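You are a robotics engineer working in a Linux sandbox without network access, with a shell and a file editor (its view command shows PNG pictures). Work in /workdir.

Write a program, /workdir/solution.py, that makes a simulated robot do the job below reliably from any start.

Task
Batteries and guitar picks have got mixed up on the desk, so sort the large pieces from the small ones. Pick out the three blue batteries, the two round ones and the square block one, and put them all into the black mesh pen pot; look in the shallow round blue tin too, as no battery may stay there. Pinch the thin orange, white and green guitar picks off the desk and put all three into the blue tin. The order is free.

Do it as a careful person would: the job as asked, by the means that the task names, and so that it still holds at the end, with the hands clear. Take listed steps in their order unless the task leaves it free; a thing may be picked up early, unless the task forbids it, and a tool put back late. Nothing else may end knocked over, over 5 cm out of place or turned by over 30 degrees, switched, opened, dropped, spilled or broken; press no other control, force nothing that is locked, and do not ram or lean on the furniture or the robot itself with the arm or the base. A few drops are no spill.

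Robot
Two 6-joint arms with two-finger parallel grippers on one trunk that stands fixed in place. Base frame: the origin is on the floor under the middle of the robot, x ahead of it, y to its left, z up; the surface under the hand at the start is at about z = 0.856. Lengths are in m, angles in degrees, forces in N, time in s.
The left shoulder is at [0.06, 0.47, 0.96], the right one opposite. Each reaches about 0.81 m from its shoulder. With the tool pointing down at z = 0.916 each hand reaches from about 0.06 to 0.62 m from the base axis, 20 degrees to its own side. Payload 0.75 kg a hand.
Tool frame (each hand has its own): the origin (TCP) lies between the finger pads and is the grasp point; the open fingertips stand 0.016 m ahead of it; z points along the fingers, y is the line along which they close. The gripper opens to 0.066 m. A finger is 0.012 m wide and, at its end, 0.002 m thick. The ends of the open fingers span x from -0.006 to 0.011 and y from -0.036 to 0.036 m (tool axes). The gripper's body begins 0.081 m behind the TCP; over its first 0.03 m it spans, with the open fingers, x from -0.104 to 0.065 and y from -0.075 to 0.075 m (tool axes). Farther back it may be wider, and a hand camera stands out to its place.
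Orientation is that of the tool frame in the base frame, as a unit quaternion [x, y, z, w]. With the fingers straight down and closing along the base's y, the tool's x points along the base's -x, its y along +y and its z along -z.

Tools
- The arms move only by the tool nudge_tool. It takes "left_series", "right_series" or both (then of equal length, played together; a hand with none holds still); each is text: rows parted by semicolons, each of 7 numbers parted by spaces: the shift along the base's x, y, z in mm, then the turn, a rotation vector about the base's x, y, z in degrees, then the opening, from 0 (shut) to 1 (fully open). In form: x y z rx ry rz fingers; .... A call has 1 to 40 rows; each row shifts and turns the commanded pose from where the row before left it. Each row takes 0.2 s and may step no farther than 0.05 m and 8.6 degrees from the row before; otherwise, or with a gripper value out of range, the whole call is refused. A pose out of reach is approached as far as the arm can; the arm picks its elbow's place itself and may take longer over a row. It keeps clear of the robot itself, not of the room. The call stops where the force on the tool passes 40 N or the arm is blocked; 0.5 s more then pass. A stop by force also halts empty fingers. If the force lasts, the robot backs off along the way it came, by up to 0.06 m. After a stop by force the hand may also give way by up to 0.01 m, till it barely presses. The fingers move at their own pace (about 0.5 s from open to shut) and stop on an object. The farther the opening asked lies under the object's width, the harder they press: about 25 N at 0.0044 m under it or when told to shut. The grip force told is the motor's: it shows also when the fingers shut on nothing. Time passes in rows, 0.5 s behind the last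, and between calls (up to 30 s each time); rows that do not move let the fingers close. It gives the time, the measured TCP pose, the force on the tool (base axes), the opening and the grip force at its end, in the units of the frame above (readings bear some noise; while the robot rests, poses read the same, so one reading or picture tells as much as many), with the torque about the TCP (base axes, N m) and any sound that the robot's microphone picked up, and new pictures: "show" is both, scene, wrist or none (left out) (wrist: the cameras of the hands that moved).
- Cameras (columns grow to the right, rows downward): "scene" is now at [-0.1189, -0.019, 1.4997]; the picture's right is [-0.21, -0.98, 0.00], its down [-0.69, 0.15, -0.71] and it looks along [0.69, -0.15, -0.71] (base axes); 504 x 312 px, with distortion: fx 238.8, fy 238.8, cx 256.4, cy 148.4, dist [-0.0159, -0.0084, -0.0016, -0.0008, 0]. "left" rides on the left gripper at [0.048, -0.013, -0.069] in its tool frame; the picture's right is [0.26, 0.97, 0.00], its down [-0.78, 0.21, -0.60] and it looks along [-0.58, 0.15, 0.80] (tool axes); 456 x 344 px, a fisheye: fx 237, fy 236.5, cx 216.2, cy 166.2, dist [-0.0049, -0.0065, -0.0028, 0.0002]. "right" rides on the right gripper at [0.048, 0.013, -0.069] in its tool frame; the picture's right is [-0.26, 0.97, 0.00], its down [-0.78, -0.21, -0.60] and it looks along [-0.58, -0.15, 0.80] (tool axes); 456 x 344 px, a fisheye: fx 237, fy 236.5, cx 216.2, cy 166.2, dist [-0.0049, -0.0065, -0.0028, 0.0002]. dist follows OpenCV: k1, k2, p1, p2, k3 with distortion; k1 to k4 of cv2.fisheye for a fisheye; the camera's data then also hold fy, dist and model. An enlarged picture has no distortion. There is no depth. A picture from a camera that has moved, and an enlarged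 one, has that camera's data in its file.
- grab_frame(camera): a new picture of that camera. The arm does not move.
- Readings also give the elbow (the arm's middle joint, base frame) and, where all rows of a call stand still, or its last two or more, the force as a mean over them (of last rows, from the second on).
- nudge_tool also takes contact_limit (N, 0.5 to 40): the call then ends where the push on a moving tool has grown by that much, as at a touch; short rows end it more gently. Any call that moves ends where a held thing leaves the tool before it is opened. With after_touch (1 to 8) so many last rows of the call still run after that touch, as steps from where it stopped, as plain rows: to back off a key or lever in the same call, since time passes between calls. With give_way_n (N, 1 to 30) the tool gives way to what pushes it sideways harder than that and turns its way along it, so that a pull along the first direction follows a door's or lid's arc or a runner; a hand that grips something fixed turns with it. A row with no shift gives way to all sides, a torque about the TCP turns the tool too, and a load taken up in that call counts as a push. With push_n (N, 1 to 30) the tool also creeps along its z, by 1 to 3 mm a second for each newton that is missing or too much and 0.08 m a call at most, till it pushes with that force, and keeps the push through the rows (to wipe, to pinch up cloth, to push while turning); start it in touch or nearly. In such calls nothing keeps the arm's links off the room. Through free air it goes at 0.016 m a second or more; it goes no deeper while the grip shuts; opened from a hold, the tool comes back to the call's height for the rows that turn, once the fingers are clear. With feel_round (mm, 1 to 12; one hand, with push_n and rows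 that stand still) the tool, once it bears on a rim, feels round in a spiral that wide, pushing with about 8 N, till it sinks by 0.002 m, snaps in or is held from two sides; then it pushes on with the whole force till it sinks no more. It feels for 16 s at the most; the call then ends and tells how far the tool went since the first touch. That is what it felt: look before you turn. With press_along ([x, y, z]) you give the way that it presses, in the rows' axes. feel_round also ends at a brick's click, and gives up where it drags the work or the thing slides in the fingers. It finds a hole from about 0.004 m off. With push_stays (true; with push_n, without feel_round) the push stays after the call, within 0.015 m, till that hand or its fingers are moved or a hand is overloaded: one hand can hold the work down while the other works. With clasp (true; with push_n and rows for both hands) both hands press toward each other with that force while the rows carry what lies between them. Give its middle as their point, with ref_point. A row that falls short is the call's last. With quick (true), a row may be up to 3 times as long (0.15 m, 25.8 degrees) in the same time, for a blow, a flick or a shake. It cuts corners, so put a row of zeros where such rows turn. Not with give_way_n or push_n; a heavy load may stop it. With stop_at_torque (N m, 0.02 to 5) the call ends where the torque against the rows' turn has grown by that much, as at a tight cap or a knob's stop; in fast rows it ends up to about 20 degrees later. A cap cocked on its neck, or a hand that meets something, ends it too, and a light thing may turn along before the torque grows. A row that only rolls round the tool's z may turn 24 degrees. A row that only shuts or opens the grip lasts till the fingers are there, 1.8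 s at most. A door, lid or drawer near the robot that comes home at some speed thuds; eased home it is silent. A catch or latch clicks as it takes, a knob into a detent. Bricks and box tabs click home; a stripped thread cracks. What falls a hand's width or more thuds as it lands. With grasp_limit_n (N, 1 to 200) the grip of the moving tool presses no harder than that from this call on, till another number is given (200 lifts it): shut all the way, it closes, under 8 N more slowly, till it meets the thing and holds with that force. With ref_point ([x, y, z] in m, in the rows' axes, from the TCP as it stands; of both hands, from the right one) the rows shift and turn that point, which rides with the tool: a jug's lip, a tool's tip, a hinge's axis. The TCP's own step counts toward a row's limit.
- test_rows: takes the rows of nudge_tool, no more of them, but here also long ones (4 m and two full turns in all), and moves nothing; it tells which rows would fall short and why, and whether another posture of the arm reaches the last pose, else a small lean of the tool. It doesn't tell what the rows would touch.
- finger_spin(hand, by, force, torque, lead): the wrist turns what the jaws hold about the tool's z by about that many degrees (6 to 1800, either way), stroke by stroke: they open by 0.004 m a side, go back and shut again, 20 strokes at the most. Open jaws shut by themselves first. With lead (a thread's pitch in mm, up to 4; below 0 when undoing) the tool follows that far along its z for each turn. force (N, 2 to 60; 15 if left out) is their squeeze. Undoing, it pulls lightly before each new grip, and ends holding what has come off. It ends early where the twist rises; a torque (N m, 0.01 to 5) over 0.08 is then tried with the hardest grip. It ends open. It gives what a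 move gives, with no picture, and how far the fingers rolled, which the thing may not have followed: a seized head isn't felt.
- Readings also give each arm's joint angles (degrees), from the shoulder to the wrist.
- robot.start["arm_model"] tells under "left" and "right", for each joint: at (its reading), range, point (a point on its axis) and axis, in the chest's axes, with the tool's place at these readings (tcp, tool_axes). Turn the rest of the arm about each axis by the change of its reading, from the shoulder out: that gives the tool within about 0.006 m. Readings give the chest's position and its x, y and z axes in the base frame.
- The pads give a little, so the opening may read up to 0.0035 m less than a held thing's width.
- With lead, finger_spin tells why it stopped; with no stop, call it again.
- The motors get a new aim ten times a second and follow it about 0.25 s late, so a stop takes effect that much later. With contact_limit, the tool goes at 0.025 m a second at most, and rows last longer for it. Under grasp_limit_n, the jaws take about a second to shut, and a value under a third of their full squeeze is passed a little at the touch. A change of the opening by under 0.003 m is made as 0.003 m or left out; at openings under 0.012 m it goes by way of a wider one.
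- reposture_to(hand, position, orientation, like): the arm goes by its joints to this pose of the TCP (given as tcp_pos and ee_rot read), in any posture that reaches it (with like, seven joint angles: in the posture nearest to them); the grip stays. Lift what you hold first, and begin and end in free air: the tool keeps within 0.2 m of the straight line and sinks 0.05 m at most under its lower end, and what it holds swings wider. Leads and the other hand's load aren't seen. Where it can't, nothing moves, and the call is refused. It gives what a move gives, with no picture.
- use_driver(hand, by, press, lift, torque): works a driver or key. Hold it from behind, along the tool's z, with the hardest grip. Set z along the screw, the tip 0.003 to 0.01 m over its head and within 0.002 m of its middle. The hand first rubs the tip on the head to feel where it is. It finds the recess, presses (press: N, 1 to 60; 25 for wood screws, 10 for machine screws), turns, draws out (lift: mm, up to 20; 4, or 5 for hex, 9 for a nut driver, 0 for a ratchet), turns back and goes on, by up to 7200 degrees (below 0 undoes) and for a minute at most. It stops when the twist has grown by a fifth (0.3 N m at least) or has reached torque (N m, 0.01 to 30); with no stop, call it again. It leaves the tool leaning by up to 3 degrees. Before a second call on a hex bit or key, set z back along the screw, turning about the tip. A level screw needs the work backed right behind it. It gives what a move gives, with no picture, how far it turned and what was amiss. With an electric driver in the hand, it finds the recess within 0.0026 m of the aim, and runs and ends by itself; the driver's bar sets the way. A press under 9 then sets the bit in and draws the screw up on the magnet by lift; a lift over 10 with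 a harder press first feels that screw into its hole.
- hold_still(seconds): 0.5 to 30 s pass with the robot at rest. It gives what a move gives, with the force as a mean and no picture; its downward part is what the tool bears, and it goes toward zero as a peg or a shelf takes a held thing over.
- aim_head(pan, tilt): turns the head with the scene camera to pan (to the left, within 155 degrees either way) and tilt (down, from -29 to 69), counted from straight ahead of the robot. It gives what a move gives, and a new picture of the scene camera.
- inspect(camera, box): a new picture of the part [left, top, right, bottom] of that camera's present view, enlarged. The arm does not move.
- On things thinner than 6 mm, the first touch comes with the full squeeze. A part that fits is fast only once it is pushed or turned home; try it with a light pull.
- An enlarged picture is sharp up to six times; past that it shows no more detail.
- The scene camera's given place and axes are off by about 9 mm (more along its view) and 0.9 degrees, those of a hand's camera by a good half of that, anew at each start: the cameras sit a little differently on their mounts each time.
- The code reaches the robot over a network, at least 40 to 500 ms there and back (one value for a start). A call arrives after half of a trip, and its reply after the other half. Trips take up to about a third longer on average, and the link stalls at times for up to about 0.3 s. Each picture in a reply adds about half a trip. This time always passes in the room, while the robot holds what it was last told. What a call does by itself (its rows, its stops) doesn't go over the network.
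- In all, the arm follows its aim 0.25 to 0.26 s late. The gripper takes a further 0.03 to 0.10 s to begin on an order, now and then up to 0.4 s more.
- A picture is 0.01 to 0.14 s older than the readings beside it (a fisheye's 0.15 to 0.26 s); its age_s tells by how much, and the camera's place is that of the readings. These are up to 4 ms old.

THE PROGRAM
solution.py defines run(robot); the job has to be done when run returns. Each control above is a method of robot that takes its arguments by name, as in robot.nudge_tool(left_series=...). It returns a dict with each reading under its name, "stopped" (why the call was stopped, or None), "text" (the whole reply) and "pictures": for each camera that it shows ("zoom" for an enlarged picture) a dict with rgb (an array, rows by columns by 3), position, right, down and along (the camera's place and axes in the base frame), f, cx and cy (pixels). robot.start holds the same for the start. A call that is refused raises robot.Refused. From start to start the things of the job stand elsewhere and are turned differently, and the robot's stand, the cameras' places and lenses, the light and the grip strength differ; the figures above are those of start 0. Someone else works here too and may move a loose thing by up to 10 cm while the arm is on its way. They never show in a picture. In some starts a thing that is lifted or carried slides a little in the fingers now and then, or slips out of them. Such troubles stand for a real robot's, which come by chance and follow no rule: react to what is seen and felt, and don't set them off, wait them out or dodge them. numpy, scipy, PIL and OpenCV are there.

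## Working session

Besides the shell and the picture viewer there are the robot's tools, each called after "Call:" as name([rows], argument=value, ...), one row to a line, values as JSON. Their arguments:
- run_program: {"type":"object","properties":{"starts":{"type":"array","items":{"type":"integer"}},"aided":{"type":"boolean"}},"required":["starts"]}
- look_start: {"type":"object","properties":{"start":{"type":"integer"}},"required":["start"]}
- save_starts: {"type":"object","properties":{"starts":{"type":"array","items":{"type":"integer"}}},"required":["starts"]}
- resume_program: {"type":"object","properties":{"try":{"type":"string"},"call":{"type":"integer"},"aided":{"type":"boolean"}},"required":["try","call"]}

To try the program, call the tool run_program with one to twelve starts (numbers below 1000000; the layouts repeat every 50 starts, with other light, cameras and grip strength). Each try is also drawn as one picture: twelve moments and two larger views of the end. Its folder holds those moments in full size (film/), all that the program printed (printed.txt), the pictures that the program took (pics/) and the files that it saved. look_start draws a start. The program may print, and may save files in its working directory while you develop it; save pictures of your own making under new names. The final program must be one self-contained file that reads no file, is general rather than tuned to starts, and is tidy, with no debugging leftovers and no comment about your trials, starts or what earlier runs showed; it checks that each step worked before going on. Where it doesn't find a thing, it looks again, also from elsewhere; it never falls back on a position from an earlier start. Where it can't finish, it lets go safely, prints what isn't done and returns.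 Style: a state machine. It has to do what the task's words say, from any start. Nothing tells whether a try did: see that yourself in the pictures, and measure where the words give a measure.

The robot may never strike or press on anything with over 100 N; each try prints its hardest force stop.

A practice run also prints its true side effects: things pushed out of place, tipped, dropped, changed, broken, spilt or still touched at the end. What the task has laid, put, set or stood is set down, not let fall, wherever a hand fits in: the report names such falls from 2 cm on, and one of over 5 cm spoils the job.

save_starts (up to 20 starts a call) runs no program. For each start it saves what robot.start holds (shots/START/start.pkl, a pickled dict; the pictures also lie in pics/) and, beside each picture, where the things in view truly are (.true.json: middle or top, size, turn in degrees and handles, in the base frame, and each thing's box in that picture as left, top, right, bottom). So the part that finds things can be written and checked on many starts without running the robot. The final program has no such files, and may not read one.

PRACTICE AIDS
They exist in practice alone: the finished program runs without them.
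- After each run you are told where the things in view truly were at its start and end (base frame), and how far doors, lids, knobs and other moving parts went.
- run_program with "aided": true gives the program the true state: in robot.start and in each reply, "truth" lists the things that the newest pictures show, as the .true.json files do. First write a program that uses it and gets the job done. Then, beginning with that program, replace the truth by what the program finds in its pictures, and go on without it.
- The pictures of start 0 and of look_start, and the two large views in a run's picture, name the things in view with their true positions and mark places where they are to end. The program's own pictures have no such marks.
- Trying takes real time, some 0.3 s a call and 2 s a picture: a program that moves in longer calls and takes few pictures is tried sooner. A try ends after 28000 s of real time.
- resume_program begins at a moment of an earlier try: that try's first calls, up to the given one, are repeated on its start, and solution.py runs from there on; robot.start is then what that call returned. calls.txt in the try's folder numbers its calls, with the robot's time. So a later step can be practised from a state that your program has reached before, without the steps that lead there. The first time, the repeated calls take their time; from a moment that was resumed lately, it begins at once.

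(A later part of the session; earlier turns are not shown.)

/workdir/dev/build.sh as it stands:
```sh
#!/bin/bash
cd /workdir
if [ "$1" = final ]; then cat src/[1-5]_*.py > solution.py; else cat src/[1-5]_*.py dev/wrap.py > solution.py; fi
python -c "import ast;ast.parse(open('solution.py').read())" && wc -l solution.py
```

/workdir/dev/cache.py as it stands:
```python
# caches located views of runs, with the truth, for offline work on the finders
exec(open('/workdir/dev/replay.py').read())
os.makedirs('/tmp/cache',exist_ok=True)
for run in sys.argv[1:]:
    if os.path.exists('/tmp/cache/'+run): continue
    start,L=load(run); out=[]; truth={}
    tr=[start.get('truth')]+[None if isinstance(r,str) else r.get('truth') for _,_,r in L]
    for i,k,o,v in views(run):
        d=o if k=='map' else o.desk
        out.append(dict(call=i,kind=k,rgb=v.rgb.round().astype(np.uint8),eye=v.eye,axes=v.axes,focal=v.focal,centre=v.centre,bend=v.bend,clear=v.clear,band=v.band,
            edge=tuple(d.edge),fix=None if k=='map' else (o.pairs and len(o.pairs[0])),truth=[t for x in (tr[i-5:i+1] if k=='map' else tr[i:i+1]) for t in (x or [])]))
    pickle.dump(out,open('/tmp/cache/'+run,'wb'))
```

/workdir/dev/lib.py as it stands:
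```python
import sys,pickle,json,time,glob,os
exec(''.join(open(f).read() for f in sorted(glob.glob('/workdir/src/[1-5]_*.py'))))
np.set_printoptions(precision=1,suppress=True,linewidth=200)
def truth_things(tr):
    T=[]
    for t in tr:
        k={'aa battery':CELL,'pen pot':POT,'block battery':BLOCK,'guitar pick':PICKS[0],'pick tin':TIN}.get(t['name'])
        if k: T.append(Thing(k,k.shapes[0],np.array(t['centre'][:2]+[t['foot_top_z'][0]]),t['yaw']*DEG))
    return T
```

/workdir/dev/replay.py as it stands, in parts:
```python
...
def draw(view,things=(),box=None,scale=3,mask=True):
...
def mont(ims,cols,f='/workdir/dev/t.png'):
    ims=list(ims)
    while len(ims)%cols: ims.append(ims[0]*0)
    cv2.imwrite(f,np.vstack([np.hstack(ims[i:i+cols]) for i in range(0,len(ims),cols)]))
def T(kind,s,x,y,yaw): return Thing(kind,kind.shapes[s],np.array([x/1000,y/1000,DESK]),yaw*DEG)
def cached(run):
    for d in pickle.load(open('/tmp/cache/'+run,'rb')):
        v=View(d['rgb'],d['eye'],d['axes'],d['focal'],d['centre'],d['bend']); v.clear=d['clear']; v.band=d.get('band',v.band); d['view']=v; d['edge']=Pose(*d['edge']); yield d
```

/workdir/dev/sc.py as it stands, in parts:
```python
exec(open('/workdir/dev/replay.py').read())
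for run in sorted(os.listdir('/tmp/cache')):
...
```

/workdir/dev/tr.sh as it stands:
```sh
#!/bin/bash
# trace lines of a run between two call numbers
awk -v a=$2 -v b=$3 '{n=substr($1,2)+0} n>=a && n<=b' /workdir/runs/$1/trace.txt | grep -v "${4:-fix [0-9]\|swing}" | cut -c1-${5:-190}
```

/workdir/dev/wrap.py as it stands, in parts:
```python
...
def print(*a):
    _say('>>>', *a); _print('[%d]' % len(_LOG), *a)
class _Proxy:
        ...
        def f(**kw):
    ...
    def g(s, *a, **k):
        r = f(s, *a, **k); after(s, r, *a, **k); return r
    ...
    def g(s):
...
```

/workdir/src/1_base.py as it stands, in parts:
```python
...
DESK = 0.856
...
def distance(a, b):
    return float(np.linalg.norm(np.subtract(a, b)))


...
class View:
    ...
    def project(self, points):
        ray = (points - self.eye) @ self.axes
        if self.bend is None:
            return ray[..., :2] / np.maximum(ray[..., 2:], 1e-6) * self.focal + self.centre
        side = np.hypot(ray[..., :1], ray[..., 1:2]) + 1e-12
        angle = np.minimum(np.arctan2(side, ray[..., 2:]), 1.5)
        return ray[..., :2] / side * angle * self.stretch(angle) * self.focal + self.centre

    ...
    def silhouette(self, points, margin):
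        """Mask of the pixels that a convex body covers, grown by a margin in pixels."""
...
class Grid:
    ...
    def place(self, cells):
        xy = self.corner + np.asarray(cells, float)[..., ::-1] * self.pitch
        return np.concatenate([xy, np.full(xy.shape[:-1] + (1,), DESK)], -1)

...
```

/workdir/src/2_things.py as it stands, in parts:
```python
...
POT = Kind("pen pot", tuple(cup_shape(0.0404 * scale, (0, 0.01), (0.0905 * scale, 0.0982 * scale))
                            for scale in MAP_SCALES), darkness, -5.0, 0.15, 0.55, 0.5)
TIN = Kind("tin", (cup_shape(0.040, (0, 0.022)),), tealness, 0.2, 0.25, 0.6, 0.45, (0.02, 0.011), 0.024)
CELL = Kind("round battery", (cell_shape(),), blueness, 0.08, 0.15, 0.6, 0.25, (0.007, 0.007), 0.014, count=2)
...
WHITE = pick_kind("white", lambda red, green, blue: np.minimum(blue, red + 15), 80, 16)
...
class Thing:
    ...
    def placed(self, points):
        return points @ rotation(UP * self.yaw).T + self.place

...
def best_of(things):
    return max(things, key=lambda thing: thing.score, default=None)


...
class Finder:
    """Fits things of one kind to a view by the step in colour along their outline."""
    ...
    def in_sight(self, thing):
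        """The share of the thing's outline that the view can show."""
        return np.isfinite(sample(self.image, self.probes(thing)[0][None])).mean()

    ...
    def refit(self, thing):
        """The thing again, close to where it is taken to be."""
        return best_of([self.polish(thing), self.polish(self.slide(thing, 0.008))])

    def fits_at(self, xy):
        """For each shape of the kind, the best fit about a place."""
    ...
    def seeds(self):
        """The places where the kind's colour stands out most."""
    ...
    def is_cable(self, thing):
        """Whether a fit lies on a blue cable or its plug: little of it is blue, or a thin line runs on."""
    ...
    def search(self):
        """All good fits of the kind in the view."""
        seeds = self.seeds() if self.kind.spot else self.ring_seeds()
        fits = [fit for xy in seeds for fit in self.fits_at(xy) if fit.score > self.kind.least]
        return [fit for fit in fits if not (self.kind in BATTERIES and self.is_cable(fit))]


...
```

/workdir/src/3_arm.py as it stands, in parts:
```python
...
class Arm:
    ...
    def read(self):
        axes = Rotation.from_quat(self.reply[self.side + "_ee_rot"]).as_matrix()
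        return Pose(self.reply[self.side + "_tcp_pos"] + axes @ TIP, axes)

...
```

```bash
cd /workdir && dev/tr.sh 025_start4 55 75 | grep -v "travel\|glide"; dev/tr.sh 025_start4 100 125 | grep -v "travel\|glide" | head -40
```

```text
[55]   fingers 21.2 -> 21.3
[57]     seen pen p0(503.4,67.9,0;0.78) -> pen p0(502.5,68.3,0;0.77)
[57] == CHOOSE t=131
[58]     block0(596.3,113.8,79;1.00) left c12.0 lean21 roll-8 st577 z28 op40 goal None over -283.3
[58] == APPROACH t=137
[59]     fix None shift [-6.6 -4.9  1.4] turn [-1.3  2.3  0.9]
[59]     seen block0(586.5,108.7,73;0.99) -> block0(586.5,108.7,73;0.99)
[59]     seen pen p0(503.4,67.9,0;0.78) -> unseen
[59] == CHOOSE t=141
[60]     white0(349.8,-238.8,259;1.00) right c1.2 lean20 roll0 st358 z3 op30 goal white0(322.9,-150.1,185;1.00) over -37.7
[60] == APPROACH t=146
[61]     seen white0(349.8,-238.8,259;1.00) -> white0(349.5,-238.5,259;0.97)
[61]     seen tin0(432.8,-57.0,0;0.95) -> tin0(440.2,-56.6,0;0.91)
[61]     white0(349.5,-238.5,259;0.97) right c1.2 lean20 roll0 st358 z3 op30 goal white0(322.9,-150.1,185;0.97) over -37.5
[61] == SLIDE t=150
[63]     seen white0(349.5,-238.5,259;0.97) -> None
[64] == SURVEY t=157
[71]   edge 301.3 -0.17
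[71]     ['pen p0(501.7,66.2,0;0.84)', 'tin0(439.0,-56.3,0;0.95)', 'white0(349.8,-238.8,259;1.00)', 'orang0(458.2,175.0,24;0.98)', 'green0(534.5,-136.3,72;0.98)', 'block0(598.0,115.0,143;0.7
[71] == CHOOSE t=161
[71]     block0(598.0,115.0,143;0.79) left c5.0 lean26 roll-8 st568 z28 op31 goal None over -280.1
[71] == APPROACH t=161
[72]     seen block0(596.3,112.1,79;0.95) -> block0(596.3,112.1,79;0.95)
[72]     seen pen p0(501.7,66.2,0;0.84) -> unseen
[72]     block0(596.3,112.1,79;0.95) left c4.5 lean41 roll8 st584 z28 op31 goal None over -283.3
[72] == GRASP t=170
[74]     seen block0(596.3,112.1,79;0.95) -> block0(595.3,112.4,70;0.97)
[75]     fix None shift [9.2 1.  5.8] turn [-2.4  1.3  0.1]
[75]     seen block0(595.3,112.4,70;0.97) -> block0(596.3,112.6,75;0.97)
[101]     lies white0(305.4,-139.0,185;0.99) -> white0(307.4,-138.5,192;1.00) over 10.6
[101]     seen tin0(439.0,-56.3,0;0.95) -> tin0(439.5,-56.6,0;0.94)
[101] == CHOOSE t=259
[101]     white0(307.4,-138.5,192;1.00) right c-6.8 lean60 roll60 st341 z9 op44 goal None over 10.6
[101] == PINCH t=259
[104]     seen white0(307.4,-138.5,192;1.00) -> white0(307.4,-138.3,186;1.00)
[105]     seen white0(307.4,-138.5,192;1.00) -> white0(307.4,-138.8,189;1.00)
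[108]   fingers 0.0 -> 0.3
[109]     lies white0(307.4,-138.5,192;1.00) -> white1(339.2,-119.3,327;0.52) over -25.4
[109] == CARRY t=285
[111]     seen tin0(439.0,-56.3,0;0.95) -> tin0(438.8,-56.3,0;0.95)
[111]     tin0(438.8,-56.3,0;0.95) right c0.2 lean35 roll35 st478 z23 op21
[111] == RELEASE t=301
[113]     seen tin0(438.8,-56.3,0;0.95) -> tin0(438.3,-56.3,0;0.94)
[116]   fingers 21.3 -> 21.3
[118] == CHOOSE t=314
[119]     orang0(458.2,175.0,24;0.98) left c2.2 lean20 roll0 st456 z3 op30 goal orang0(363.0,86.6,104;0.98) over -143.8
[119] == APPROACH t=320
[120]     seen orang0(458.2,175.0,24;0.98) -> orang0(458.0,174.7,24;0.95)
[120]     seen pen p0(498.0,65.3,0;0.89) -> pen p0(501.5,64.1,0;0.85)
[120]     orang0(458.0,174.7,24;0.95) left c2.1 lean20 roll0 st463 z3 op30 goal orang0(362.7,86.3,104;0.95) over -143.5
[120] == SLIDE t=324
[122]     seen orang0(458.0,174.7,24;0.95) -> orang0(457.7,174.5,24;0.99)
[125]     lies orang0(362.7,86.3,104;0.95) -> orang0(360.8,93.3,100;0.98) over -47.5
[125]     seen pen p0(498.0,65.3,0;0.89) -> unseen
[125] == CHOOSE t=340
[125]     orang0(360.8,93.3,100;0.98) left c0.9 lean20 roll0 st453 z3 op30 goal orang0(323.8,169.9,168;0.98) over -47.5
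[125] == SLIDE t=340
```

```bash
cd /workdir && grep -c "fix None" runs/025*/trace.txt | tr '\n' ' '; echo; grep -c "fix [0-9]" runs/025*/trace.txt | tr '\n' ' '; echo; grep "\-> None" runs/025*/trace.txt | cut -c1-120; cat > dev/v3.py <<'EOF'
exec(open('/workdir/dev/replay.py').read())
ims=[]
for e in cached('025_start4'):
    if e['call'] in (59,62,63,75):
        t=T(WHITE,0,349.5,-238.5,259); v=e['view']
        F=Finder(v,WHITE,shaded=True); f=F.refit(t)
        im=draw(v,[t] if e['call'] in (62,63) else [],scale=1.5,mask=False); cv2.putText(im,'%d %.2f %.2f'%(e['call'],f.score,F.in_sight(t)),(5,20),0,0.6,(0,255,255),2); ims.append(im)
mont(ims,2)
EOF
python dev/v3.py
```

```text
runs/025_start10/trace.txt:1 runs/025_start11/trace.txt:1 runs/025_start2/trace.txt:0 runs/025_start4/trace.txt:4 runs/025_start5/trace.txt:0 runs/025_start6/trace.txt:0 
runs/025_start10/trace.txt:73 runs/025_start11/trace.txt:90 runs/025_start2/trace.txt:71 runs/025_start4/trace.txt:75 runs/025_start5/trace.txt:74 runs/025_start6/trace.txt:74 
runs/025_start10/trace.txt:[151]     seen pen p0(547.6,59.9,0;0.95) -> None
runs/025_start11/trace.txt:[131]     seen white0(302.6,49.9,178;1.00) -> None
runs/025_start11/trace.txt:[144]     seen round0(546.4,-20.2,125;0.55) -> None
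runs/025_start2/trace.txt:[144]     seen pen p0(551.4,-3.1,0;0.95) -> None
runs/025_start4/trace.txt:[63]     seen white0(349.5,-238.5,259;0.97) -> None
runs/025_start4/trace.txt:[135]     seen pen p0(498.0,65.3,0;0.89) -> None
runs/025_start4/trace.txt:[167]     seen pen p0(501.1,65.9,0;0.85) -> None
```

View /workdir/dev/t.png

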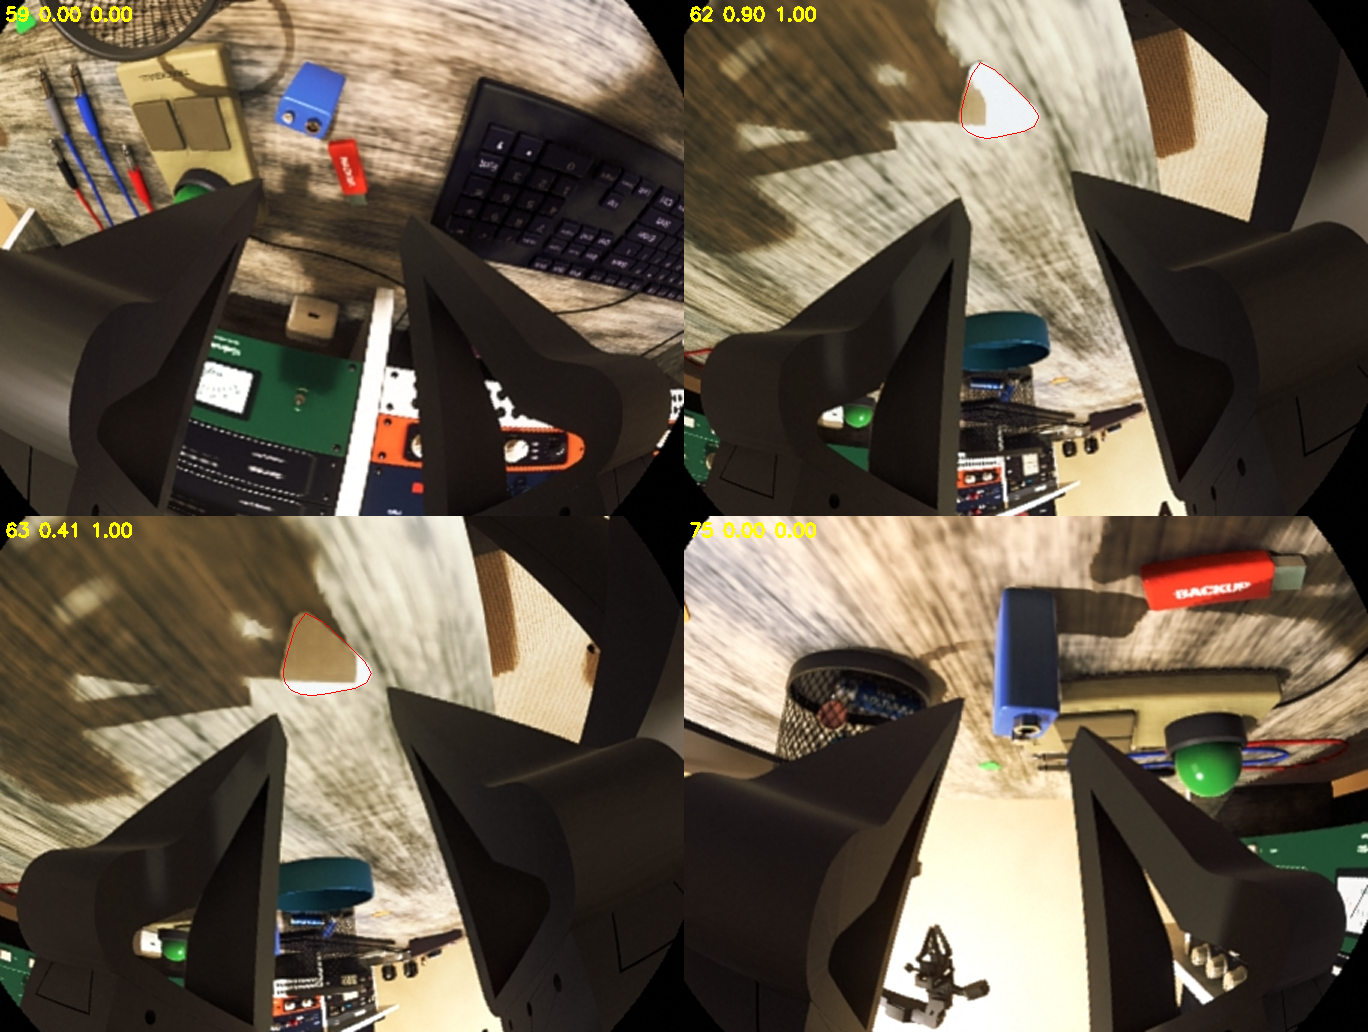

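```bash
cd /workdir && dev/build.sh
```

```text
1743 solution.py
```

Call:
run_program(starts=[7,8,9,12,13,14,15,16], aided=true)

```text
start 7: the program ran to its end; ended at 560 s after 202 calls; force stops 0; side effects: none; picture: runs/026_start7/film.png
truly, at the start (base frame, m): aa battery middle [0.43, 0.0, 0.867], turned -90.0 degrees; pen pot middle [0.481, 0.124, 0.905], turned -3.0 degrees; aa battery middle [0.493, -0.295, 0.863], turned -97.0 degrees; block battery middle [0.44, 0.208, 0.88], turned 37.0 degrees; guitar pick middle [0.353, -0.014, 0.857], turned 40.0 degrees; pick tin middle [0.43, 0.0, 0.867], turned -90.0 degrees; guitar pick middle [0.333, -0.144, 0.857], turned 95.0 degrees; guitar pick middle [0.506, -0.137, 0.857], turned 163.0 degrees; left click button middle [0.621, 0.097, 0.876], slid to -0.0 (shut 0.0, open 0.001); right click button middle [0.626, 0.061, 0.876], slid to -0.0 (shut 0.0, open 0.001); patch cable plug middle [0.613, -0.07, 0.862], turned 180.0 degrees
truly, at the end (base frame, m): aa battery middle [0.47, 0.108, 0.867], turned -28.0 degrees; pen pot middle [0.479, 0.124, 0.905], turned -3.0 degrees; aa battery middle [0.476, 0.144, 0.867], turned -169.0 degrees; block battery middle [0.487, 0.118, 0.882], turned 15.0 degrees; guitar pick middle [0.424, 0.013, 0.862], turned -139.0 degrees; pick tin middle [0.43, 0.0, 0.867], turned -90.0 degrees; guitar pick middle [0.432, 0.003, 0.861], turned -18.0 degrees; guitar pick middle [0.438, -0.016, 0.861], turned 14.0 degrees; Space key middle [0.587, 0.56, 0.873], slid to -0.0 (shut 0.0, open 0.003); right Shift key middle [0.609, 0.434, 0.873], slid to -0.0 (shut 0.0, open 0.003); Enter key middle [0.628, 0.429, 0.873], slid to -0.0 (shut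 0.0, open 0.003); number pad 0 key middle [0.593, 0.321, 0.873], slid to -0.0 (shut 0.0, open 0.003); computer keyboard middle [0.633, 0.478, 0.863], turned -89.0 degrees; number pad dot key middle [0.594, 0.293, 0.873], slid to -0.0 (shut 0.0, open 0.003); Del key middle [0.648, 0.394, 0.873], slid to -0.0 (shut 0.0, open 0.003); Shift key middle [0.603, 0.669, 0.873], slid to -0.0 (shut 0.0, open 0.003)
truly, parts that move: left click button slides from 0 (shut) to 1 (open) mm: -0 at the start, -0 to -0 on the way, -0 at the end; right click button slides from 0 (shut) to 1 (open) mm: -0 at the start, -0 to -0 on the way, -0 at the end; right Shift key slides from 0 (shut) to 3 (open) mm: -0 at the start, -0 to -0 on the way, -0 at the end; Enter key slides from 0 (shut) to 3 (open) mm: -0 at the start, -0 to -0 on the way, -0 at the end; number pad 0 key slides from 0 (shut) to 3 (open) mm: -0 at the start, -0 to -0 on the way, -0 at the end; main volume knob turns from -135 (shut) to 135 (open) degrees: -68 at the start, -68 to -68 on the way, -68 at the end; upper equaliser high knob turns from -135 (shut) to 135 (open) degrees: 0 at the start, 0 to 0 on the way, 0 at the end; upper equaliser low knob turns from -135 (shut) to 135 (open) degrees: 0 at the start, 0 to 0 on the way, 0 at the end
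[202] The batteries are in the pen pot and the picks are in the tin.
pr SU ch ap gr SU + + + as s s s P as s s P as s s P ch SU ch fi t=560 cpu=35

start 8: the program ran to its end; ended at 533 s after 192 calls; force stops 0; side effects: none; picture: runs/026_start8/film.png
truly, at the start (base frame, m): aa battery middle [0.43, 0.0, 0.867], turned -90.0 degrees; pen pot middle [0.545, 0.0, 0.905], turned -90.0 degrees; aa battery middle [0.536, -0.154, 0.863], turned -144.0 degrees; block battery middle [0.505, 0.158, 0.88], turned -105.0 degrees; guitar pick middle [0.366, 0.224, 0.857], turned 171.0 degrees; pick tin middle [0.43, 0.0, 0.867], turned -90.0 degrees; guitar pick middle [0.357, -0.121, 0.857], turned 22.0 degrees; guitar pick middle [0.567, -0.247, 0.857], turned 101.0 degrees; left click button middle [0.621, 0.097, 0.876], slid to -0.0 (shut 0.0, open 0.001); right click button middle [0.626, 0.061, 0.876], slid to -0.0 (shut 0.0, open 0.001)
truly, at the end (base frame, m): aa battery middle [0.557, 0.011, 0.867], turned -46.0 degrees; pen pot middle [0.543, -0.003, 0.905], turned -91.0 degrees; aa battery middle [0.528, 0.009, 0.875], turned -135.0 degrees; block battery middle [0.547, -0.015, 0.876], turned 117.0 degrees; guitar pick middle [0.422, -0.008, 0.862], turned -172.0 degrees; pick tin middle [0.43, 0.0, 0.867], turned -90.0 degrees; guitar pick middle [0.431, 0.006, 0.861], turned -17.0 degrees; guitar pick middle [0.443, -0.001, 0.861], turned -16.0 degrees; right Alt key middle [0.589, 0.489, 0.873], slid to -0.0 (shut 0.0, open 0.003); Sys key middle [0.589, 0.466, 0.873], slid to -0.0 (shut 0.0, open 0.003); Menu key middle [0.59, 0.442, 0.873], slid to -0.0 (shut 0.0, open 0.003); right Ctrl key middle [0.591, 0.419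, 0.873], slid to -0.0 (shut 0.0, open 0.003); Space key middle [0.587, 0.56, 0.873], slid to -0.0 (shut 0.0, open 0.003); right Shift key middle [0.609, 0.434, 0.873], slid to -0.0 (shut 0.0, open 0.003); Alt key middle [0.585, 0.63, 0.873], slid to -0.0 (shut 0.0, open 0.003); Enter key middle [0.628, 0.429, 0.873], slid to -0.0 (shut 0.0, open 0.003)
truly, parts that move: left click button slides from 0 (shut) to 1 (open) mm: -0 at the start, -0 to -0 on the way, -0 at the end; right click button slides from 0 (shut) to 1 (open) mm: -0 at the start, -0 to -0 on the way, -0 at the end; right Alt key slides from 0 (shut) to 3 (open) mm: -0 at the start, -0 to -0 on the way, -0 at the end; Sys key slides from 0 (shut) to 3 (open) mm: -0 at the start, -0 to -0 on the way, -0 at the end; Menu key slides from 0 (shut) to 3 (open) mm: -0 at the start, -0 to -0 on the way, -0 at the end; right Ctrl key slides from 0 (shut) to 3 (open) mm: -0 at the start, -0 to -0 on the way, -0 at the end; Space key slides from 0 (shut) to 3 (open) mm: -0 at the start, -0 to -0 on the way, -0 at the end; right Shift key slides from 0 (shut) to 3 (open) mm: -0 at the start, -0 to -0 on the way, -0 at the end
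[192] The batteries are in the pen pot and the picks are in the tin.
pr SU + + + as SU as s P as s P as s s s P ch SU ch fi t=533 cpu=33

start 9: the program ran to its end; ended at 537 s after 194 calls; force stops 0; side effects: none; picture: runs/026_start9/film.png
truly, at the start (base frame, m): aa battery middle [0.43, 0.0, 0.867], turned -90.0 degrees; pen pot middle [0.545, 0.0, 0.905], turned -90.0 degrees; aa battery middle [0.405, -0.295, 0.863], turned -42.0 degrees; block battery middle [0.598, 0.177, 0.88], turned 45.0 degrees; guitar pick middle [0.454, 0.177, 0.857], turned 169.0 degrees; pick tin middle [0.43, 0.0, 0.867], turned -90.0 degrees; guitar pick middle [0.354, -0.125, 0.857], turned -103.0 degrees; guitar pick middle [0.493, -0.092, 0.857], turned -93.0 degrees; desk down button middle [0.296, -0.135, 0.819], slid to -0.0 (shut 0.0, open 0.002); desk up button middle [0.296, -0.118, 0.819], slid to -0.0 (shut 0.0, open 0.002); desk 2 button middle [0.296, -0.101, 0.819], slid to -0.0 (shut 0.0, open 0.002); patch cable plug middle [0.613, -0.07, 0.862], turned 180.0 degrees; left click button middle [0.621, 0.097, 0.876], slid to -0.0 (shut 0.0, open 0.001); right click button middle [0.626, 0.061, 0.876], slid to -0.0 (shut 0.0, open 0.001); number pad comma key middle [0.594, 0.274, 0.873], slid to -0.0 (shut 0.0, open 0.003)
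truly, at the end (base frame, m): aa battery middle [0.534, -0.013, 0.867], turned -43.0 degrees; pen pot middle [0.547, 0.001, 0.905], turned -89.0 degrees; aa battery middle [0.551, -0.002, 0.875], turned 49.0 degrees; block battery middle [0.554, 0.014, 0.903], turned 47.0 degrees; guitar pick middle [0.421, -0.009, 0.861], turned -158.0 degrees; pick tin middle [0.43, 0.0, 0.867], turned -90.0 degrees; guitar pick middle [0.432, 0.005, 0.861], turned -16.0 degrees; guitar pick middle [0.44, 0.0, 0.862], turned -18.0 degrees; right Alt key middle [0.589, 0.489, 0.873], slid to -0.0 (shut 0.0, open 0.003); Sys key middle [0.589, 0.466, 0.873], slid to -0.0 (shut 0.0, open 0.003); Menu key middle [0.59, 0.442, 0.873], slid to -0.0 (shut 0.0, open 0.003); right Ctrl key middle [0.591, 0.419, 0.873], slid to -0.0 (shut 0.0, open 0.003); Space key middle [0.587, 0.56, 0.873], slid to -0.0 (shut 0.0, open 0.003); right Shift key middle [0.609, 0.434, 0.873], slid to -0.0 (shut 0.0, open 0.003); Enter key middle [0.628, 0.429, 0.873], slid to -0.0 (shut 0.0, open 0.003); Alt key middle [0.585, 0.63, 0.873], slid to -0.0 (shut 0.0, open 0.003)
truly, parts that move: desk down button slides from 0 (shut) to 2 (open) mm: -0 at the start, -0 to -0 on the way, -0 at the end; desk up button slides from 0 (shut) to 2 (open) mm: -0 at the start, -0 to -0 on the way, -0 at the end; desk 2 button slides from 0 (shut) to 2 (open) mm: -0 at the start, -0 to -0 on the way, -0 at the end; left click button slides from 0 (shut) to 1 (open) mm: -0 at the start, -0 to -0 on the way, -0 at the end; right click button slides from 0 (shut) to 1 (open) mm: -0 at the start, -0 to -0 on the way, -0 at the end; number pad comma key slides from 0 (shut) to 3 (open) mm: -0 at the start, -0 to -0 on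 the way, -0 at the end; right Alt key slides from 0 (shut) to 3 (open) mm: -0 at the start, -0 to -0 on the way, -0 at the end; Sys key slides from 0 (shut) to 3 (open) mm: -0 at the start, -0 to -0 on the way, -0 at the end
[194] The batteries are in the pen pot and the picks are in the tin.
pr SU + + + as s P as s s P as SU as SU as P ch SU ch fi t=536 cpu=34

start 12: the program ran to its end; ended at 510 s after 195 calls; force stops 0; side effects: none; picture: runs/026_start12/film.png
truly, at the start (base frame, m): aa battery middle [0.43, 0.0, 0.867], turned -90.0 degrees; pen pot middle [0.545, 0.0, 0.905], turned -90.0 degrees; aa battery middle [0.552, -0.297, 0.863], turned -17.0 degrees; block battery middle [0.508, 0.18, 0.88], turned -133.0 degrees; guitar pick middle [0.497, 0.121, 0.857], turned -46.0 degrees; pick tin middle [0.43, 0.0, 0.867], turned -90.0 degrees; guitar pick middle [0.38, -0.074, 0.857], turned -25.0 degrees; guitar pick middle [0.451, -0.076, 0.857], turned 151.0 degrees; left click button middle [0.621, 0.097, 0.876], slid to -0.0 (shut 0.0, open 0.001); right click button middle [0.626, 0.061, 0.876], slid to -0.0 (shut 0.0, open 0.001); patch cable plug middle [0.613, -0.07, 0.862], turned 180.0 degrees
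truly, at the end (base frame, m): aa battery middle [0.562, 0.011, 0.867], turned -57.0 degrees; pen pot middle [0.547, 0.0, 0.905], turned -90.0 degrees; aa battery middle [0.528, 0.005, 0.867], turned 76.0 degrees; block battery middle [0.551, -0.008, 0.883], turned -118.0 degrees; guitar pick middle [0.414, 0.013, 0.861], turned -152.0 degrees; pick tin middle [0.43, 0.0, 0.867], turned -90.0 degrees; guitar pick middle [0.434, 0.005, 0.861], turned -16.0 degrees; guitar pick middle [0.43, -0.016, 0.861], turned -18.0 degrees; Sys key middle [0.589, 0.466, 0.873], slid to -0.0 (shut 0.0, open 0.003); right Alt key middle [0.589, 0.49, 0.873], slid to -0.0 (shut 0.0, open 0.003); Space key middle [0.587, 0.56, 0.873], slid to -0.0 (shut 0.0, open 0.003); right Shift key middle [0.609, 0.434, 0.873], slid to -0.0 (shut 0.0, open 0.003); Enter key middle [0.628, 0.429, 0.873], slid to -0.0 (shut 0.0, open 0.003); number pad 0 key middle [0.593, 0.321, 0.873], slid to -0.0 (shut 0.0, open 0.003); Alt key middle [0.585, 0.631, 0.873], slid to -0.0 (shut 0.0, open 0.003); computer keyboard middle [0.633, 0.478, 0.863], turned -88.0 degrees
truly, parts that move: left click button slides from 0 (shut) to 1 (open) mm: -0 at the start, -0 to -0 on the way, -0 at the end; right click button slides from 0 (shut) to 1 (open) mm: -0 at the start, -0 to -0 on the way, -0 at the end; right Alt key slides from 0 (shut) to 3 (open) mm: -0 at the start, -0 to -0 on the way, -0 at the end; Sys key slides from 0 (shut) to 3 (open) mm: -0 at the start, -0 to -0 on the way, -0 at the end; Space key slides from 0 (shut) to 3 (open) mm: -0 at the start, -0 to -0 on the way, -0 at the end; M key slides from 0 (shut) to 3 (open) mm: -0 at the start, -0 to -0 on the way, -0 at the end; right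 Shift key slides from 0 (shut) to 3 (open) mm: -0 at the start, -0 to -0 on the way, -0 at the end; N key slides from 0 (shut) to 3 (open) mm: -0 at the start, -0 to -0 on the way, -0 at the end
[195] The batteries are in the pen pot and the picks are in the tin.
pr SU + + + as SU as s P as s s P as s s P ch SU ch fi t=509 cpu=33

start 13: the program ran to its end; ended at 542 s after 194 calls; force stops 0; side effects: none; picture: runs/026_start13/film.png
truly, at the start (base frame, m): aa battery middle [0.43, 0.0, 0.867], turned -90.0 degrees; pen pot middle [0.545, 0.0, 0.905], turned -90.0 degrees; aa battery middle [0.344, -0.255, 0.863], turned -162.0 degrees; block battery middle [0.6, 0.182, 0.88], turned 109.0 degrees; guitar pick middle [0.319, 0.143, 0.857], turned -17.0 degrees; pick tin middle [0.43, 0.0, 0.867], turned -90.0 degrees; guitar pick middle [0.369, -0.099, 0.857], turned 35.0 degrees; guitar pick middle [0.582, -0.136, 0.857], turned -66.0 degrees; left click button middle [0.621, 0.097, 0.876], slid to -0.0 (shut 0.0, open 0.001); patch cable plug middle [0.613, -0.07, 0.862], turned 180.0 degrees
truly, at the end (base frame, m): aa battery middle [0.559, 0.013, 0.867], turned -45.0 degrees; pen pot middle [0.545, -0.001, 0.905], turned -90.0 degrees; aa battery middle [0.527, 0.0, 0.867], turned -94.0 degrees; block battery middle [0.554, -0.018, 0.884], turned 132.0 degrees; guitar pick middle [0.434, -0.002, 0.861], turned -161.0 degrees; pick tin middle [0.432, 0.001, 0.867], turned -89.0 degrees; guitar pick middle [0.419, 0.002, 0.861], turned -15.0 degrees; guitar pick middle [0.444, 0.002, 0.862], turned -4.0 degrees; Space key middle [0.587, 0.56, 0.873], slid to -0.0 (shut 0.0, open 0.003); right Shift key middle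 [0.609, 0.434, 0.873], slid to -0.0 (shut 0.0, open 0.003); Enter key middle [0.628, 0.429, 0.873], slid to -0.0 (shut 0.0, open 0.003); number pad 0 key middle [0.593, 0.321, 0.873], slid to -0.0 (shut 0.0, open 0.003); computer keyboard middle [0.633, 0.478, 0.863], turned -89.0 degrees; Back key middle [0.666, 0.428, 0.873], slid to -0.0 (shut 0.0, open 0.003); Shift key middle [0.603, 0.669, 0.873], slid to -0.0 (shut 0.0, open 0.003); Caps key middle [0.622, 0.674, 0.873], slid to -0.0 (shut 0.0, open 0.003)
truly, parts that move: left click button slides from 0 (shut) to 1 (open) mm: -0 at the start, -0 to -0 on the way, -0 at the end; Sys key slides from 0 (shut) to 3 (open) mm: -0 at the start, -0 to -0 on the way, -0 at the end; right Alt key slides from 0 (shut) to 3 (open) mm: -0 at the start, -0 to -0 on the way, -0 at the end; Menu key slides from 0 (shut) to 3 (open) mm: -0 at the start, -0 to -0 on the way, -0 at the end; right Ctrl key slides from 0 (shut) to 3 (open) mm: -0 at the start, -0 to -0 on the way, -0 at the end; Space key slides from 0 (shut) to 3 (open) mm: -0 at the start, -0 to -0 on the way, -0 at the end; right Shift key slides from 0 (shut) to 3 (open) mm: -0 at the start, -0 to -0 on the way, -0 at the end; B key slides from 0 (shut) to 3 (open) mm: -0 at the start, -0 to -0 on the way, -0 at the end
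[194] The batteries are in the pen pot and the picks are in the tin.
pr SU + + + as s P as as s P as s SU as s P ch SU ch fi t=540 cpu=32

start 14: the program ran to its end; ended at 537 s after 191 calls; force stops 0; side effects: none; picture: runs/026_start14/film.png
truly, at the start (base frame, m): aa battery middle [0.43, 0.0, 0.867], turned -90.0 degrees; pen pot middle [0.545, 0.0, 0.905], turned -90.0 degrees; aa battery middle [0.375, -0.204, 0.863], turned -23.0 degrees; block battery middle [0.494, 0.132, 0.88], turned 23.0 degrees; guitar pick middle [0.338, 0.095, 0.857], turned -118.0 degrees; pick tin middle [0.43, 0.0, 0.867], turned -90.0 degrees; guitar pick middle [0.332, -0.142, 0.857], turned 176.0 degrees; guitar pick middle [0.518, -0.092, 0.857], turned -47.0 degrees; patch cable plug middle [0.613, -0.07, 0.862], turned 180.0 degrees; left click button middle [0.621, 0.097, 0.876], slid to -0.0 (shut 0.0, open 0.001); patch cable plug middle [0.613, -0.025, 0.862], turned -180.0 degrees; right click button middle [0.626, 0.061, 0.876], slid to -0.0 (shut 0.0, open 0.001)
truly, at the end (base frame, m): aa battery middle [0.526, -0.007, 0.867], turned -70.0 degrees; pen pot middle [0.544, 0.0, 0.905], turned -90.0 degrees; aa battery middle [0.552, 0.017, 0.867], turned -22.0 degrees; block battery middle [0.55, -0.006, 0.877], turned -124.0 degrees; guitar pick middle [0.424, -0.007, 0.861], turned -162.0 degrees; pick tin middle [0.43, 0.0, 0.867], turned -90.0 degrees; guitar pick middle [0.435, 0.004, 0.861], turned -21.0 degrees; guitar pick middle [0.441, 0.0, 0.863], turned -21.0 degrees; Space key middle [0.587, 0.56, 0.873], slid to -0.0 (shut 0.0, open 0.003); right Shift key middle [0.609, 0.434, 0.873], slid to -0.0 (shut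 0.0, open 0.003); Enter key middle [0.628, 0.429, 0.873], slid to -0.0 (shut 0.0, open 0.003); number pad 0 key middle [0.593, 0.321, 0.873], slid to -0.0 (shut 0.0, open 0.003); computer keyboard middle [0.633, 0.478, 0.863], turned -88.0 degrees; Shift key middle [0.603, 0.669, 0.873], slid to -0.0 (shut 0.0, open 0.003)
truly, parts that move: left click button slides from 0 (shut) to 1 (open) mm: -0 at the start, -0 to -0 on the way, -0 at the end; right click button slides from 0 (shut) to 1 (open) mm: -0 at the start, -0 to -0 on the way, -0 at the end; Space key slides from 0 (shut) to 3 (open) mm: -0 at the start, -0 to -0 on the way, -0 at the end; right Shift key slides from 0 (shut) to 3 (open) mm: -0 at the start, -0 to -0 on the way, -0 at the end; Enter key slides from 0 (shut) to 3 (open) mm: -0 at the start, -0 to -0 on the way, -0 at the end; number pad 0 key slides from 0 (shut) to 3 (open) mm: -0 at the start, -0 to -0 on the way, -0 at the end; number pad dot key slides from 0 (shut) to 3 (open) mm: -0 at the start, -0 to -0 on the way, -0 at the end; talk button slides from 0 (shut) to 2 (open) mm: -0 at the start, -0 to -0 on the way, -0 at the end
[191] The batteries are in the pen pot and the picks are in the tin.
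pr SU ch SEARCH + + + as s SU as P as s P as s s s P ch SU ch fi t=535 cpu=32

start 15: the program ran to its end; ended at 530 s after 199 calls; force stops 0; side effects: none; picture: runs/026_start15/film.png
truly, at the start (base frame, m): aa battery middle [0.43, 0.0, 0.867], turned -90.0 degrees; pen pot middle [0.545, 0.0, 0.905], turned -90.0 degrees; aa battery middle [0.451, -0.242, 0.863], turned -29.0 degrees; block battery middle [0.558, 0.203, 0.88], turned -10.0 degrees; guitar pick middle [0.363, 0.134, 0.857], turned -6.0 degrees; pick tin middle [0.43, 0.0, 0.867], turned -90.0 degrees; guitar pick middle [0.338, -0.117, 0.857], turned -166.0 degrees; guitar pick middle [0.484, -0.106, 0.857], turned 31.0 degrees; desk down button middle [0.296, -0.135, 0.819], slid to -0.0 (shut 0.0, open 0.002); desk 2 button middle [0.296, -0.101, 0.819], slid to -0.0 (shut 0.0, open 0.002); patch cable plug middle [0.613, -0.07, 0.862], turned 180.0 degrees; left click button middle [0.621, 0.097, 0.876], slid to -0.0 (shut 0.0, open 0.001); right click button middle [0.626, 0.061, 0.876], slid to -0.0 (shut 0.0, open 0.001)
truly, at the end (base frame, m): aa battery middle [0.551, 0.013, 0.867], turned -22.0 degrees; pen pot middle [0.544, -0.004, 0.905], turned -89.0 degrees; aa battery middle [0.451, -0.242, 0.863], turned -29.0 degrees; block battery middle [0.54, -0.014, 0.877], turned -22.0 degrees; guitar pick middle [0.423, -0.004, 0.861], turned -165.0 degrees; pick tin middle [0.43, 0.001, 0.867], turned -90.0 degrees; guitar pick middle [0.434, 0.006, 0.861], turned -21.0 degrees; guitar pick middle [0.443, 0.006, 0.862], turned -24.0 degrees; Space key middle [0.587, 0.56, 0.873], slid to -0.0 (shut 0.0, open 0.003); right Ctrl key middle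 [0.591, 0.419, 0.873], slid to -0.0 (shut 0.0, open 0.003); right Shift key middle [0.609, 0.434, 0.873], slid to -0.0 (shut 0.0, open 0.003); Alt key middle [0.585, 0.631, 0.873], slid to -0.0 (shut 0.0, open 0.003); Enter key middle [0.628, 0.429, 0.873], slid to -0.0 (shut 0.0, open 0.003); computer keyboard middle [0.633, 0.478, 0.863], turned -88.0 degrees; number pad 0 key middle [0.593, 0.321, 0.873], slid to -0.0 (shut 0.0, open 0.003); Shift key middle [0.603, 0.669, 0.873], slid to -0.0 (shut 0.0, open 0.003)
truly, parts that move: desk down button slides from 0 (shut) to 2 (open) mm: -0 at the start, -0 to -0 on the way, -0 at the end; desk 2 button slides from 0 (shut) to 2 (open) mm: -0 at the start, -0 to -0 on the way, -0 at the end; left click button slides from 0 (shut) to 1 (open) mm: -0 at the start, -0 to -0 on the way, -0 at the end; right click button slides from 0 (shut) to 1 (open) mm: -0 at the start, -0 to -0 on the way, -0 at the end; right Alt key slides from 0 (shut) to 3 (open) mm: -0 at the start, -0 to -0 on the way, -0 at the end; Sys key slides from 0 (shut) to 3 (open) mm: -0 at the start, -0 to -0 on the way, -0 at the end; Menu key slides from 0 (shut) to 3 (open) mm: -0 at the start, -0 to -0 on the way, -0 at the end; right Ctrl key slides from 0 (shut) to 3 (open) mm: -0 at the start, -0 to -0 on the way, -0 at the end
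[199] Not done: 1 block battery not seen to go into the pen pot.
pr SU ch SEARCH + + ch ap SU ch SEARCH ch SEARCH ch SEARCH ch SEARCH ch SEARCH ch ap SU ch SEARCH ch SEARCH ch SEARCH ch SEARCH ch SEARCH ch SEARCH ch SEARCH ch SEARCH as as P as s P as s s P ch SU ch fi t=529 cpu=39

start 16: the program ran to its end; ended at 512 s after 177 calls; force stops 0; side effects: none; picture: runs/026_start16/film.png
truly, at the start (base frame, m): aa battery middle [0.43, 0.0, 0.867], turned -90.0 degrees; pen pot middle [0.545, 0.0, 0.905], turned -90.0 degrees; aa battery middle [0.41, -0.147, 0.863], turned 180.0 degrees; block battery middle [0.461, 0.243, 0.88], turned -114.0 degrees; guitar pick middle [0.352, 0.138, 0.857], turned -91.0 degrees; pick tin middle [0.43, 0.0, 0.867], turned -90.0 degrees; guitar pick middle [0.39, -0.083, 0.857], turned 71.0 degrees; guitar pick middle [0.458, -0.072, 0.857], turned -101.0 degrees; number pad comma key middle [0.594, 0.274, 0.873], slid to -0.0 (shut 0.0, open 0.003); number pad dot key middle [0.594, 0.293, 0.873], slid to -0.0 (shut 0.0, open 0.003); left click button middle [0.621, 0.097, 0.876], slid to -0.0 (shut 0.0, open 0.001); number pad 0 key middle [0.593, 0.321, 0.873], slid to -0.0 (shut 0.0, open 0.003); number pad Ent key middle [0.613, 0.274, 0.873], slid to -0.0 (shut 0.0, open 0.003); number pad 3 key middle [0.613, 0.293, 0.873], slid to -0.0 (shut 0.0, open 0.003); right click button middle [0.626, 0.061, 0.876], slid to -0.0 (shut 0.0, open 0.001); number pad 2 key middle [0.612, 0.312, 0.873], slid to -0.0 (shut 0.0, open 0.003)
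truly, at the end (base frame, m): aa battery middle [0.566, -0.011, 0.886], turned -49.0 degrees; pen pot middle [0.545, -0.001, 0.905], turned -90.0 degrees; aa battery middle [0.551, 0.004, 0.867], turned -110.0 degrees; block battery middle [0.534, 0.012, 0.892], turned -127.0 degrees; guitar pick middle [0.434, -0.005, 0.861], turned -164.0 degrees; pick tin middle [0.43, 0.0, 0.867], turned -90.0 degrees; guitar pick middle [0.434, 0.008, 0.862], turned -21.0 degrees; guitar pick middle [0.413, -0.011, 0.861], turned -38.0 degrees; Space key middle [0.587, 0.56, 0.873], slid to -0.0 (shut 0.0, open 0.003); right Shift key middle [0.609, 0.434, 0.873], slid to -0.0 (shut 0.0, open 0.003); Enter key middle [0.628, 0.429, 0.873], slid to -0.0 (shut 0.0, open 0.003); number pad 0 key middle [0.593, 0.321, 0.873], slid to -0.0 (shut 0.0, open 0.003); computer keyboard middle [0.633, 0.478, 0.863], turned -88.0 degrees; Shift key middle [0.603, 0.669, 0.873], slid to -0.0 (shut 0.0, open 0.003); number pad equals key middle [0.632, 0.275, 0.873], slid to -0.0 (shut 0.0, open 0.003); number pad plus key middle [0.651, 0.275, 0.873], slid to -0.0 (shut 0.0, open 0.003)
truly, parts that move: number pad comma key slides from 0 (shut) to 3 (open) mm: -0 at the start, -0 to -0 on the way, -0 at the end; number pad dot key slides from 0 (shut) to 3 (open) mm: -0 at the start, -0 to -0 on the way, -0 at the end; left click button slides from 0 (shut) to 1 (open) mm: -0 at the start, -0 to -0 on the way, -0 at the end; number pad 0 key slides from 0 (shut) to 3 (open) mm: -0 at the start, -0 to -0 on the way, -0 at the end; number pad Ent key slides from 0 (shut) to 3 (open) mm: -0 at the start, -0 to -0 on the way, -0 at the end; number pad 3 key slides from 0 (shut) to 3 (open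) mm: -0 at the start, -0 to -0 on the way, -0 at the end; right click button slides from 0 (shut) to 1 (open) mm: -0 at the start, -0 to -0 on the way, -0 at the end; number pad 2 key slides from 0 (shut) to 3 (open) mm: -0 at the start, -0 to -0 on the way, -0 at the end
[177] The batteries are in the pen pot and the picks are in the tin.
pr SU + + + as s P as s s P as s as P ch SU ch fi t=510 cpu=30
```

```bash
cd /workdir && grep "missing\|>>>" runs/026_start15/trace.txt | cut -c1-300 | head -5; grep "missing" runs/026_start14/trace.txt | cut -c1-300 | head -2; grep "\-> None\|>>>" runs/026*/trace.txt | grep -v "The batt" | cut -c6-120; (for r in 026_start{7,8,9,12}; do python dev/cache.py $r; done & for r in 026_start{13,14,15,16}; do python dev/cache.py $r; done; wait)
```

```text
[23]     ['pen p0(538.2,1.1,0;0.83)', 'tin0(424.8,0.5,0;0.92)', 'block0(548.9,203.0,169;0.91)', 'white0(335.5,-119.5,106;1.00)', 'green0(478.8,-101.5,303;0.94)', 'orang0(357.2,135.7,267;0.92)', 'round0(425.0,-5.2,91;0.82)'] missing ['round battery']
[24]     ['pen p0(538.2,1.1,0;0.83)', 'tin0(424.8,0.5,0;0.92)', 'block0(548.9,203.0,169;0.91)', 'white0(335.5,-119.5,106;1.00)', 'green0(478.8,-101.5,303;0.94)', 'orang0(357.2,135.7,267;0.92)', 'round0(425.0,-5.2,91;0.82)', 'round0(550.7,214.5,40;0.87)'] missing []
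[76]     ['pen p1(539.0,-2.0,0;0.84)', 'tin0(424.8,0.5,0;0.92)', 'white0(335.5,-119.5,106;1.00)', 'green0(478.8,-101.5,303;0.94)', 'orang0(357.5,135.7,266;0.93)'] missing ['block battery']
[77]     ['pen p1(539.0,-2.0,0;0.84)', 'tin0(424.8,0.5,0;0.92)', 'white0(335.5,-119.5,106;1.00)', 'green0(478.8,-101.5,303;0.94)', 'orang0(357.5,135.7,266;0.93)'] missing ['block battery']
[78]     ['pen p1(539.0,-2.0,0;0.84)', 'tin0(424.8,0.5,0;0.92)', 'white0(335.5,-119.5,106;1.00)', 'green0(478.8,-101.5,303;0.94)', 'orang0(357.5,135.7,266;0.93)'] missing ['block battery']
[23]     ['pen p1(545.2,-0.2,0;0.80)', 'tin0(431.7,-0.5,0;0.87)', 'block0(493.5,130.0,22;0.97)', 'white0(336.0,-144.0,87;1.00)', 'orang0(342.5,91.0,153;0.99)', 'green0(521.8,-89.2,226;0.94)', 'round0(432.2,-6.2,91;0.81)'] missing ['round battery']
[24]     ['pen p1(545.2,-0.2,0;0.80)', 'tin0(431.7,-0.5,0;0.87)', 'block0(493.5,130.0,22;0.97)', 'white0(336.0,-144.0,87;1.00)', 'orang0(342.5,91.0,153;0.99)', 'green0(521.8,-89.2,226;0.94)', 'round0(432.2,-6.2,91;0.81)', 'round0(385.7,-204.6,162;0.97)'] missing []
026_start12/trace.txt:[85]     seen pen p0(554.1,16.7,0;0.93) -> None
026_start13/trace.txt:[153]     seen pen p2(549.6,-4.6,0;0.94) -> None
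026_start14/trace.txt:[86]     seen white0(332.7,-56.6,163;0.96) -> None
026_start15/trace.txt:[51]     seen pen p0(540.6,1.7,0;0.94) -> None
026_start15/trace.txt:[69]     seen block0(530.9,185.2,0;-0.00) -> None
026_start15/trace.txt:[83]     seen block0(445.4,-262.0,138;0.32) -> None
026_start15/trace.txt:[199] >>> Not done: 1 block battery not seen to go into the pen pot.
026_start8/trace.txt:[80]     seen pen p1(540.9,-7.2,0;0.86) -> None
026_start9/trace.txt:[145]     seen pen p0(543.4,-4.3,0;0.91) -> None
026_start9/trace.txt:[158]     seen pen p0(542.3,-3.6,0;0.71) -> None
```

```bash
cd /workdir && cat > dev/v5.py <<'EOF'
exec(open('/workdir/dev/replay.py').read())
ims=[]
for run in sorted(os.listdir('/tmp/cache')):
    if run[:3]=='024' : continue
    d=[d for d in cached(run) if d['kind']=='map'][1]; v=d['view']
    tin=best_of(Finder(v,TIN).search()); pot=best_of(Finder(v,POT,None,tin).search())
    tt=[np.array(t['centre'][:2]) for t in d['truth'] if t['name']=='pick tin'][0]
    t=[t for t in d['truth'] if t['name']=='aa battery' and distance(t['centre'][:2],tt)>0.04][0]
    xy=np.array(t['centre'][:2])-tt+tin.place[:2]
    F=Finder(v,CELL,pot,tin); S=F.seeds(); i=np.argmin(np.linalg.norm(S-xy,axis=1)); f=F.fits_at(xy)[0]; g=F.fits_at(S[i])[0]
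    cov=F.image[v.silhouette(g.placed(g.shape.faces[0]),0)]
    print(run,'yaw',t['yaw'],'seed',i,'%.0f'%(distance(S[i],xy)*1000),'%.2f %.2f'%(f.score,g.score),F.is_cable(g),'cov %.2f'%(cov>CELL.level).mean())
    im=draw(v,[g],scale=3,box=(v.project(np.append(xy,DESK+.007)),42)); cv2.putText(im,'%s %.2f'%(run[9:],g.score),(5,20),0,0.6,(0,255,255),2); ims.append(im)
mont(ims,8)
EOF
python dev/v5.py
```

```text
009_start4 yaw -47.0 seed 6 25 0.72 0.72 False cov 0.56
009_start5 yaw -136.0 seed 1 13 0.97 0.97 False cov 0.63
009_start6 yaw -162.0 seed 1 9 0.83 0.83 False cov 0.67
009_start7 yaw -97.0 seed 6 3 0.90 0.90 False cov 0.61
023_start0 yaw 68.0 seed 1 4 0.96 0.96 False cov 0.73
023_start1 yaw 18.0 seed 5 9 0.87 0.87 False cov 0.62
023_start2 yaw 91.0 seed 1 10 0.99 0.99 False cov 0.79
023_start3 yaw 97.0 seed 1 6 0.98 0.98 False cov 0.81
025_start10 yaw -104.0 seed 3 13 0.93 0.93 False cov 0.59
025_start11 yaw 106.0 seed 3 4 0.92 0.92 False cov 0.76
025_start2 yaw 91.0 seed 1 10 0.99 0.99 False cov 0.76
025_start4 yaw -47.0 seed 3 25 0.73 0.73 False cov 0.58
025_start5 yaw -136.0 seed 1 11 0.96 0.96 False cov 0.62
025_start6 yaw -162.0 seed 1 10 0.82 0.82 False cov 0.62
026_start12 yaw -17.0 seed 4 24 0.70 0.70 False cov 0.51
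026_start13 yaw -162.0 seed 3 14 0.91 0.91 False cov 0.55
026_start14 yaw -23.0 seed 5 20 0.62 0.60 False cov 0.55
026_start15 yaw -29.0 seed 5 23 0.57 0.58 False cov 0.46
026_start16 yaw 180.0 seed 1 10 0.77 0.77 False cov 0.57
026_start7 yaw -97.0 seed 7 3 0.90 0.90 False cov 0.61
026_start8 yaw -144.0 seed 2 10 0.82 0.82 False cov 0.63
026_start9 yaw -42.0 seed 4 17 0.68 0.68 False cov 0.56
```

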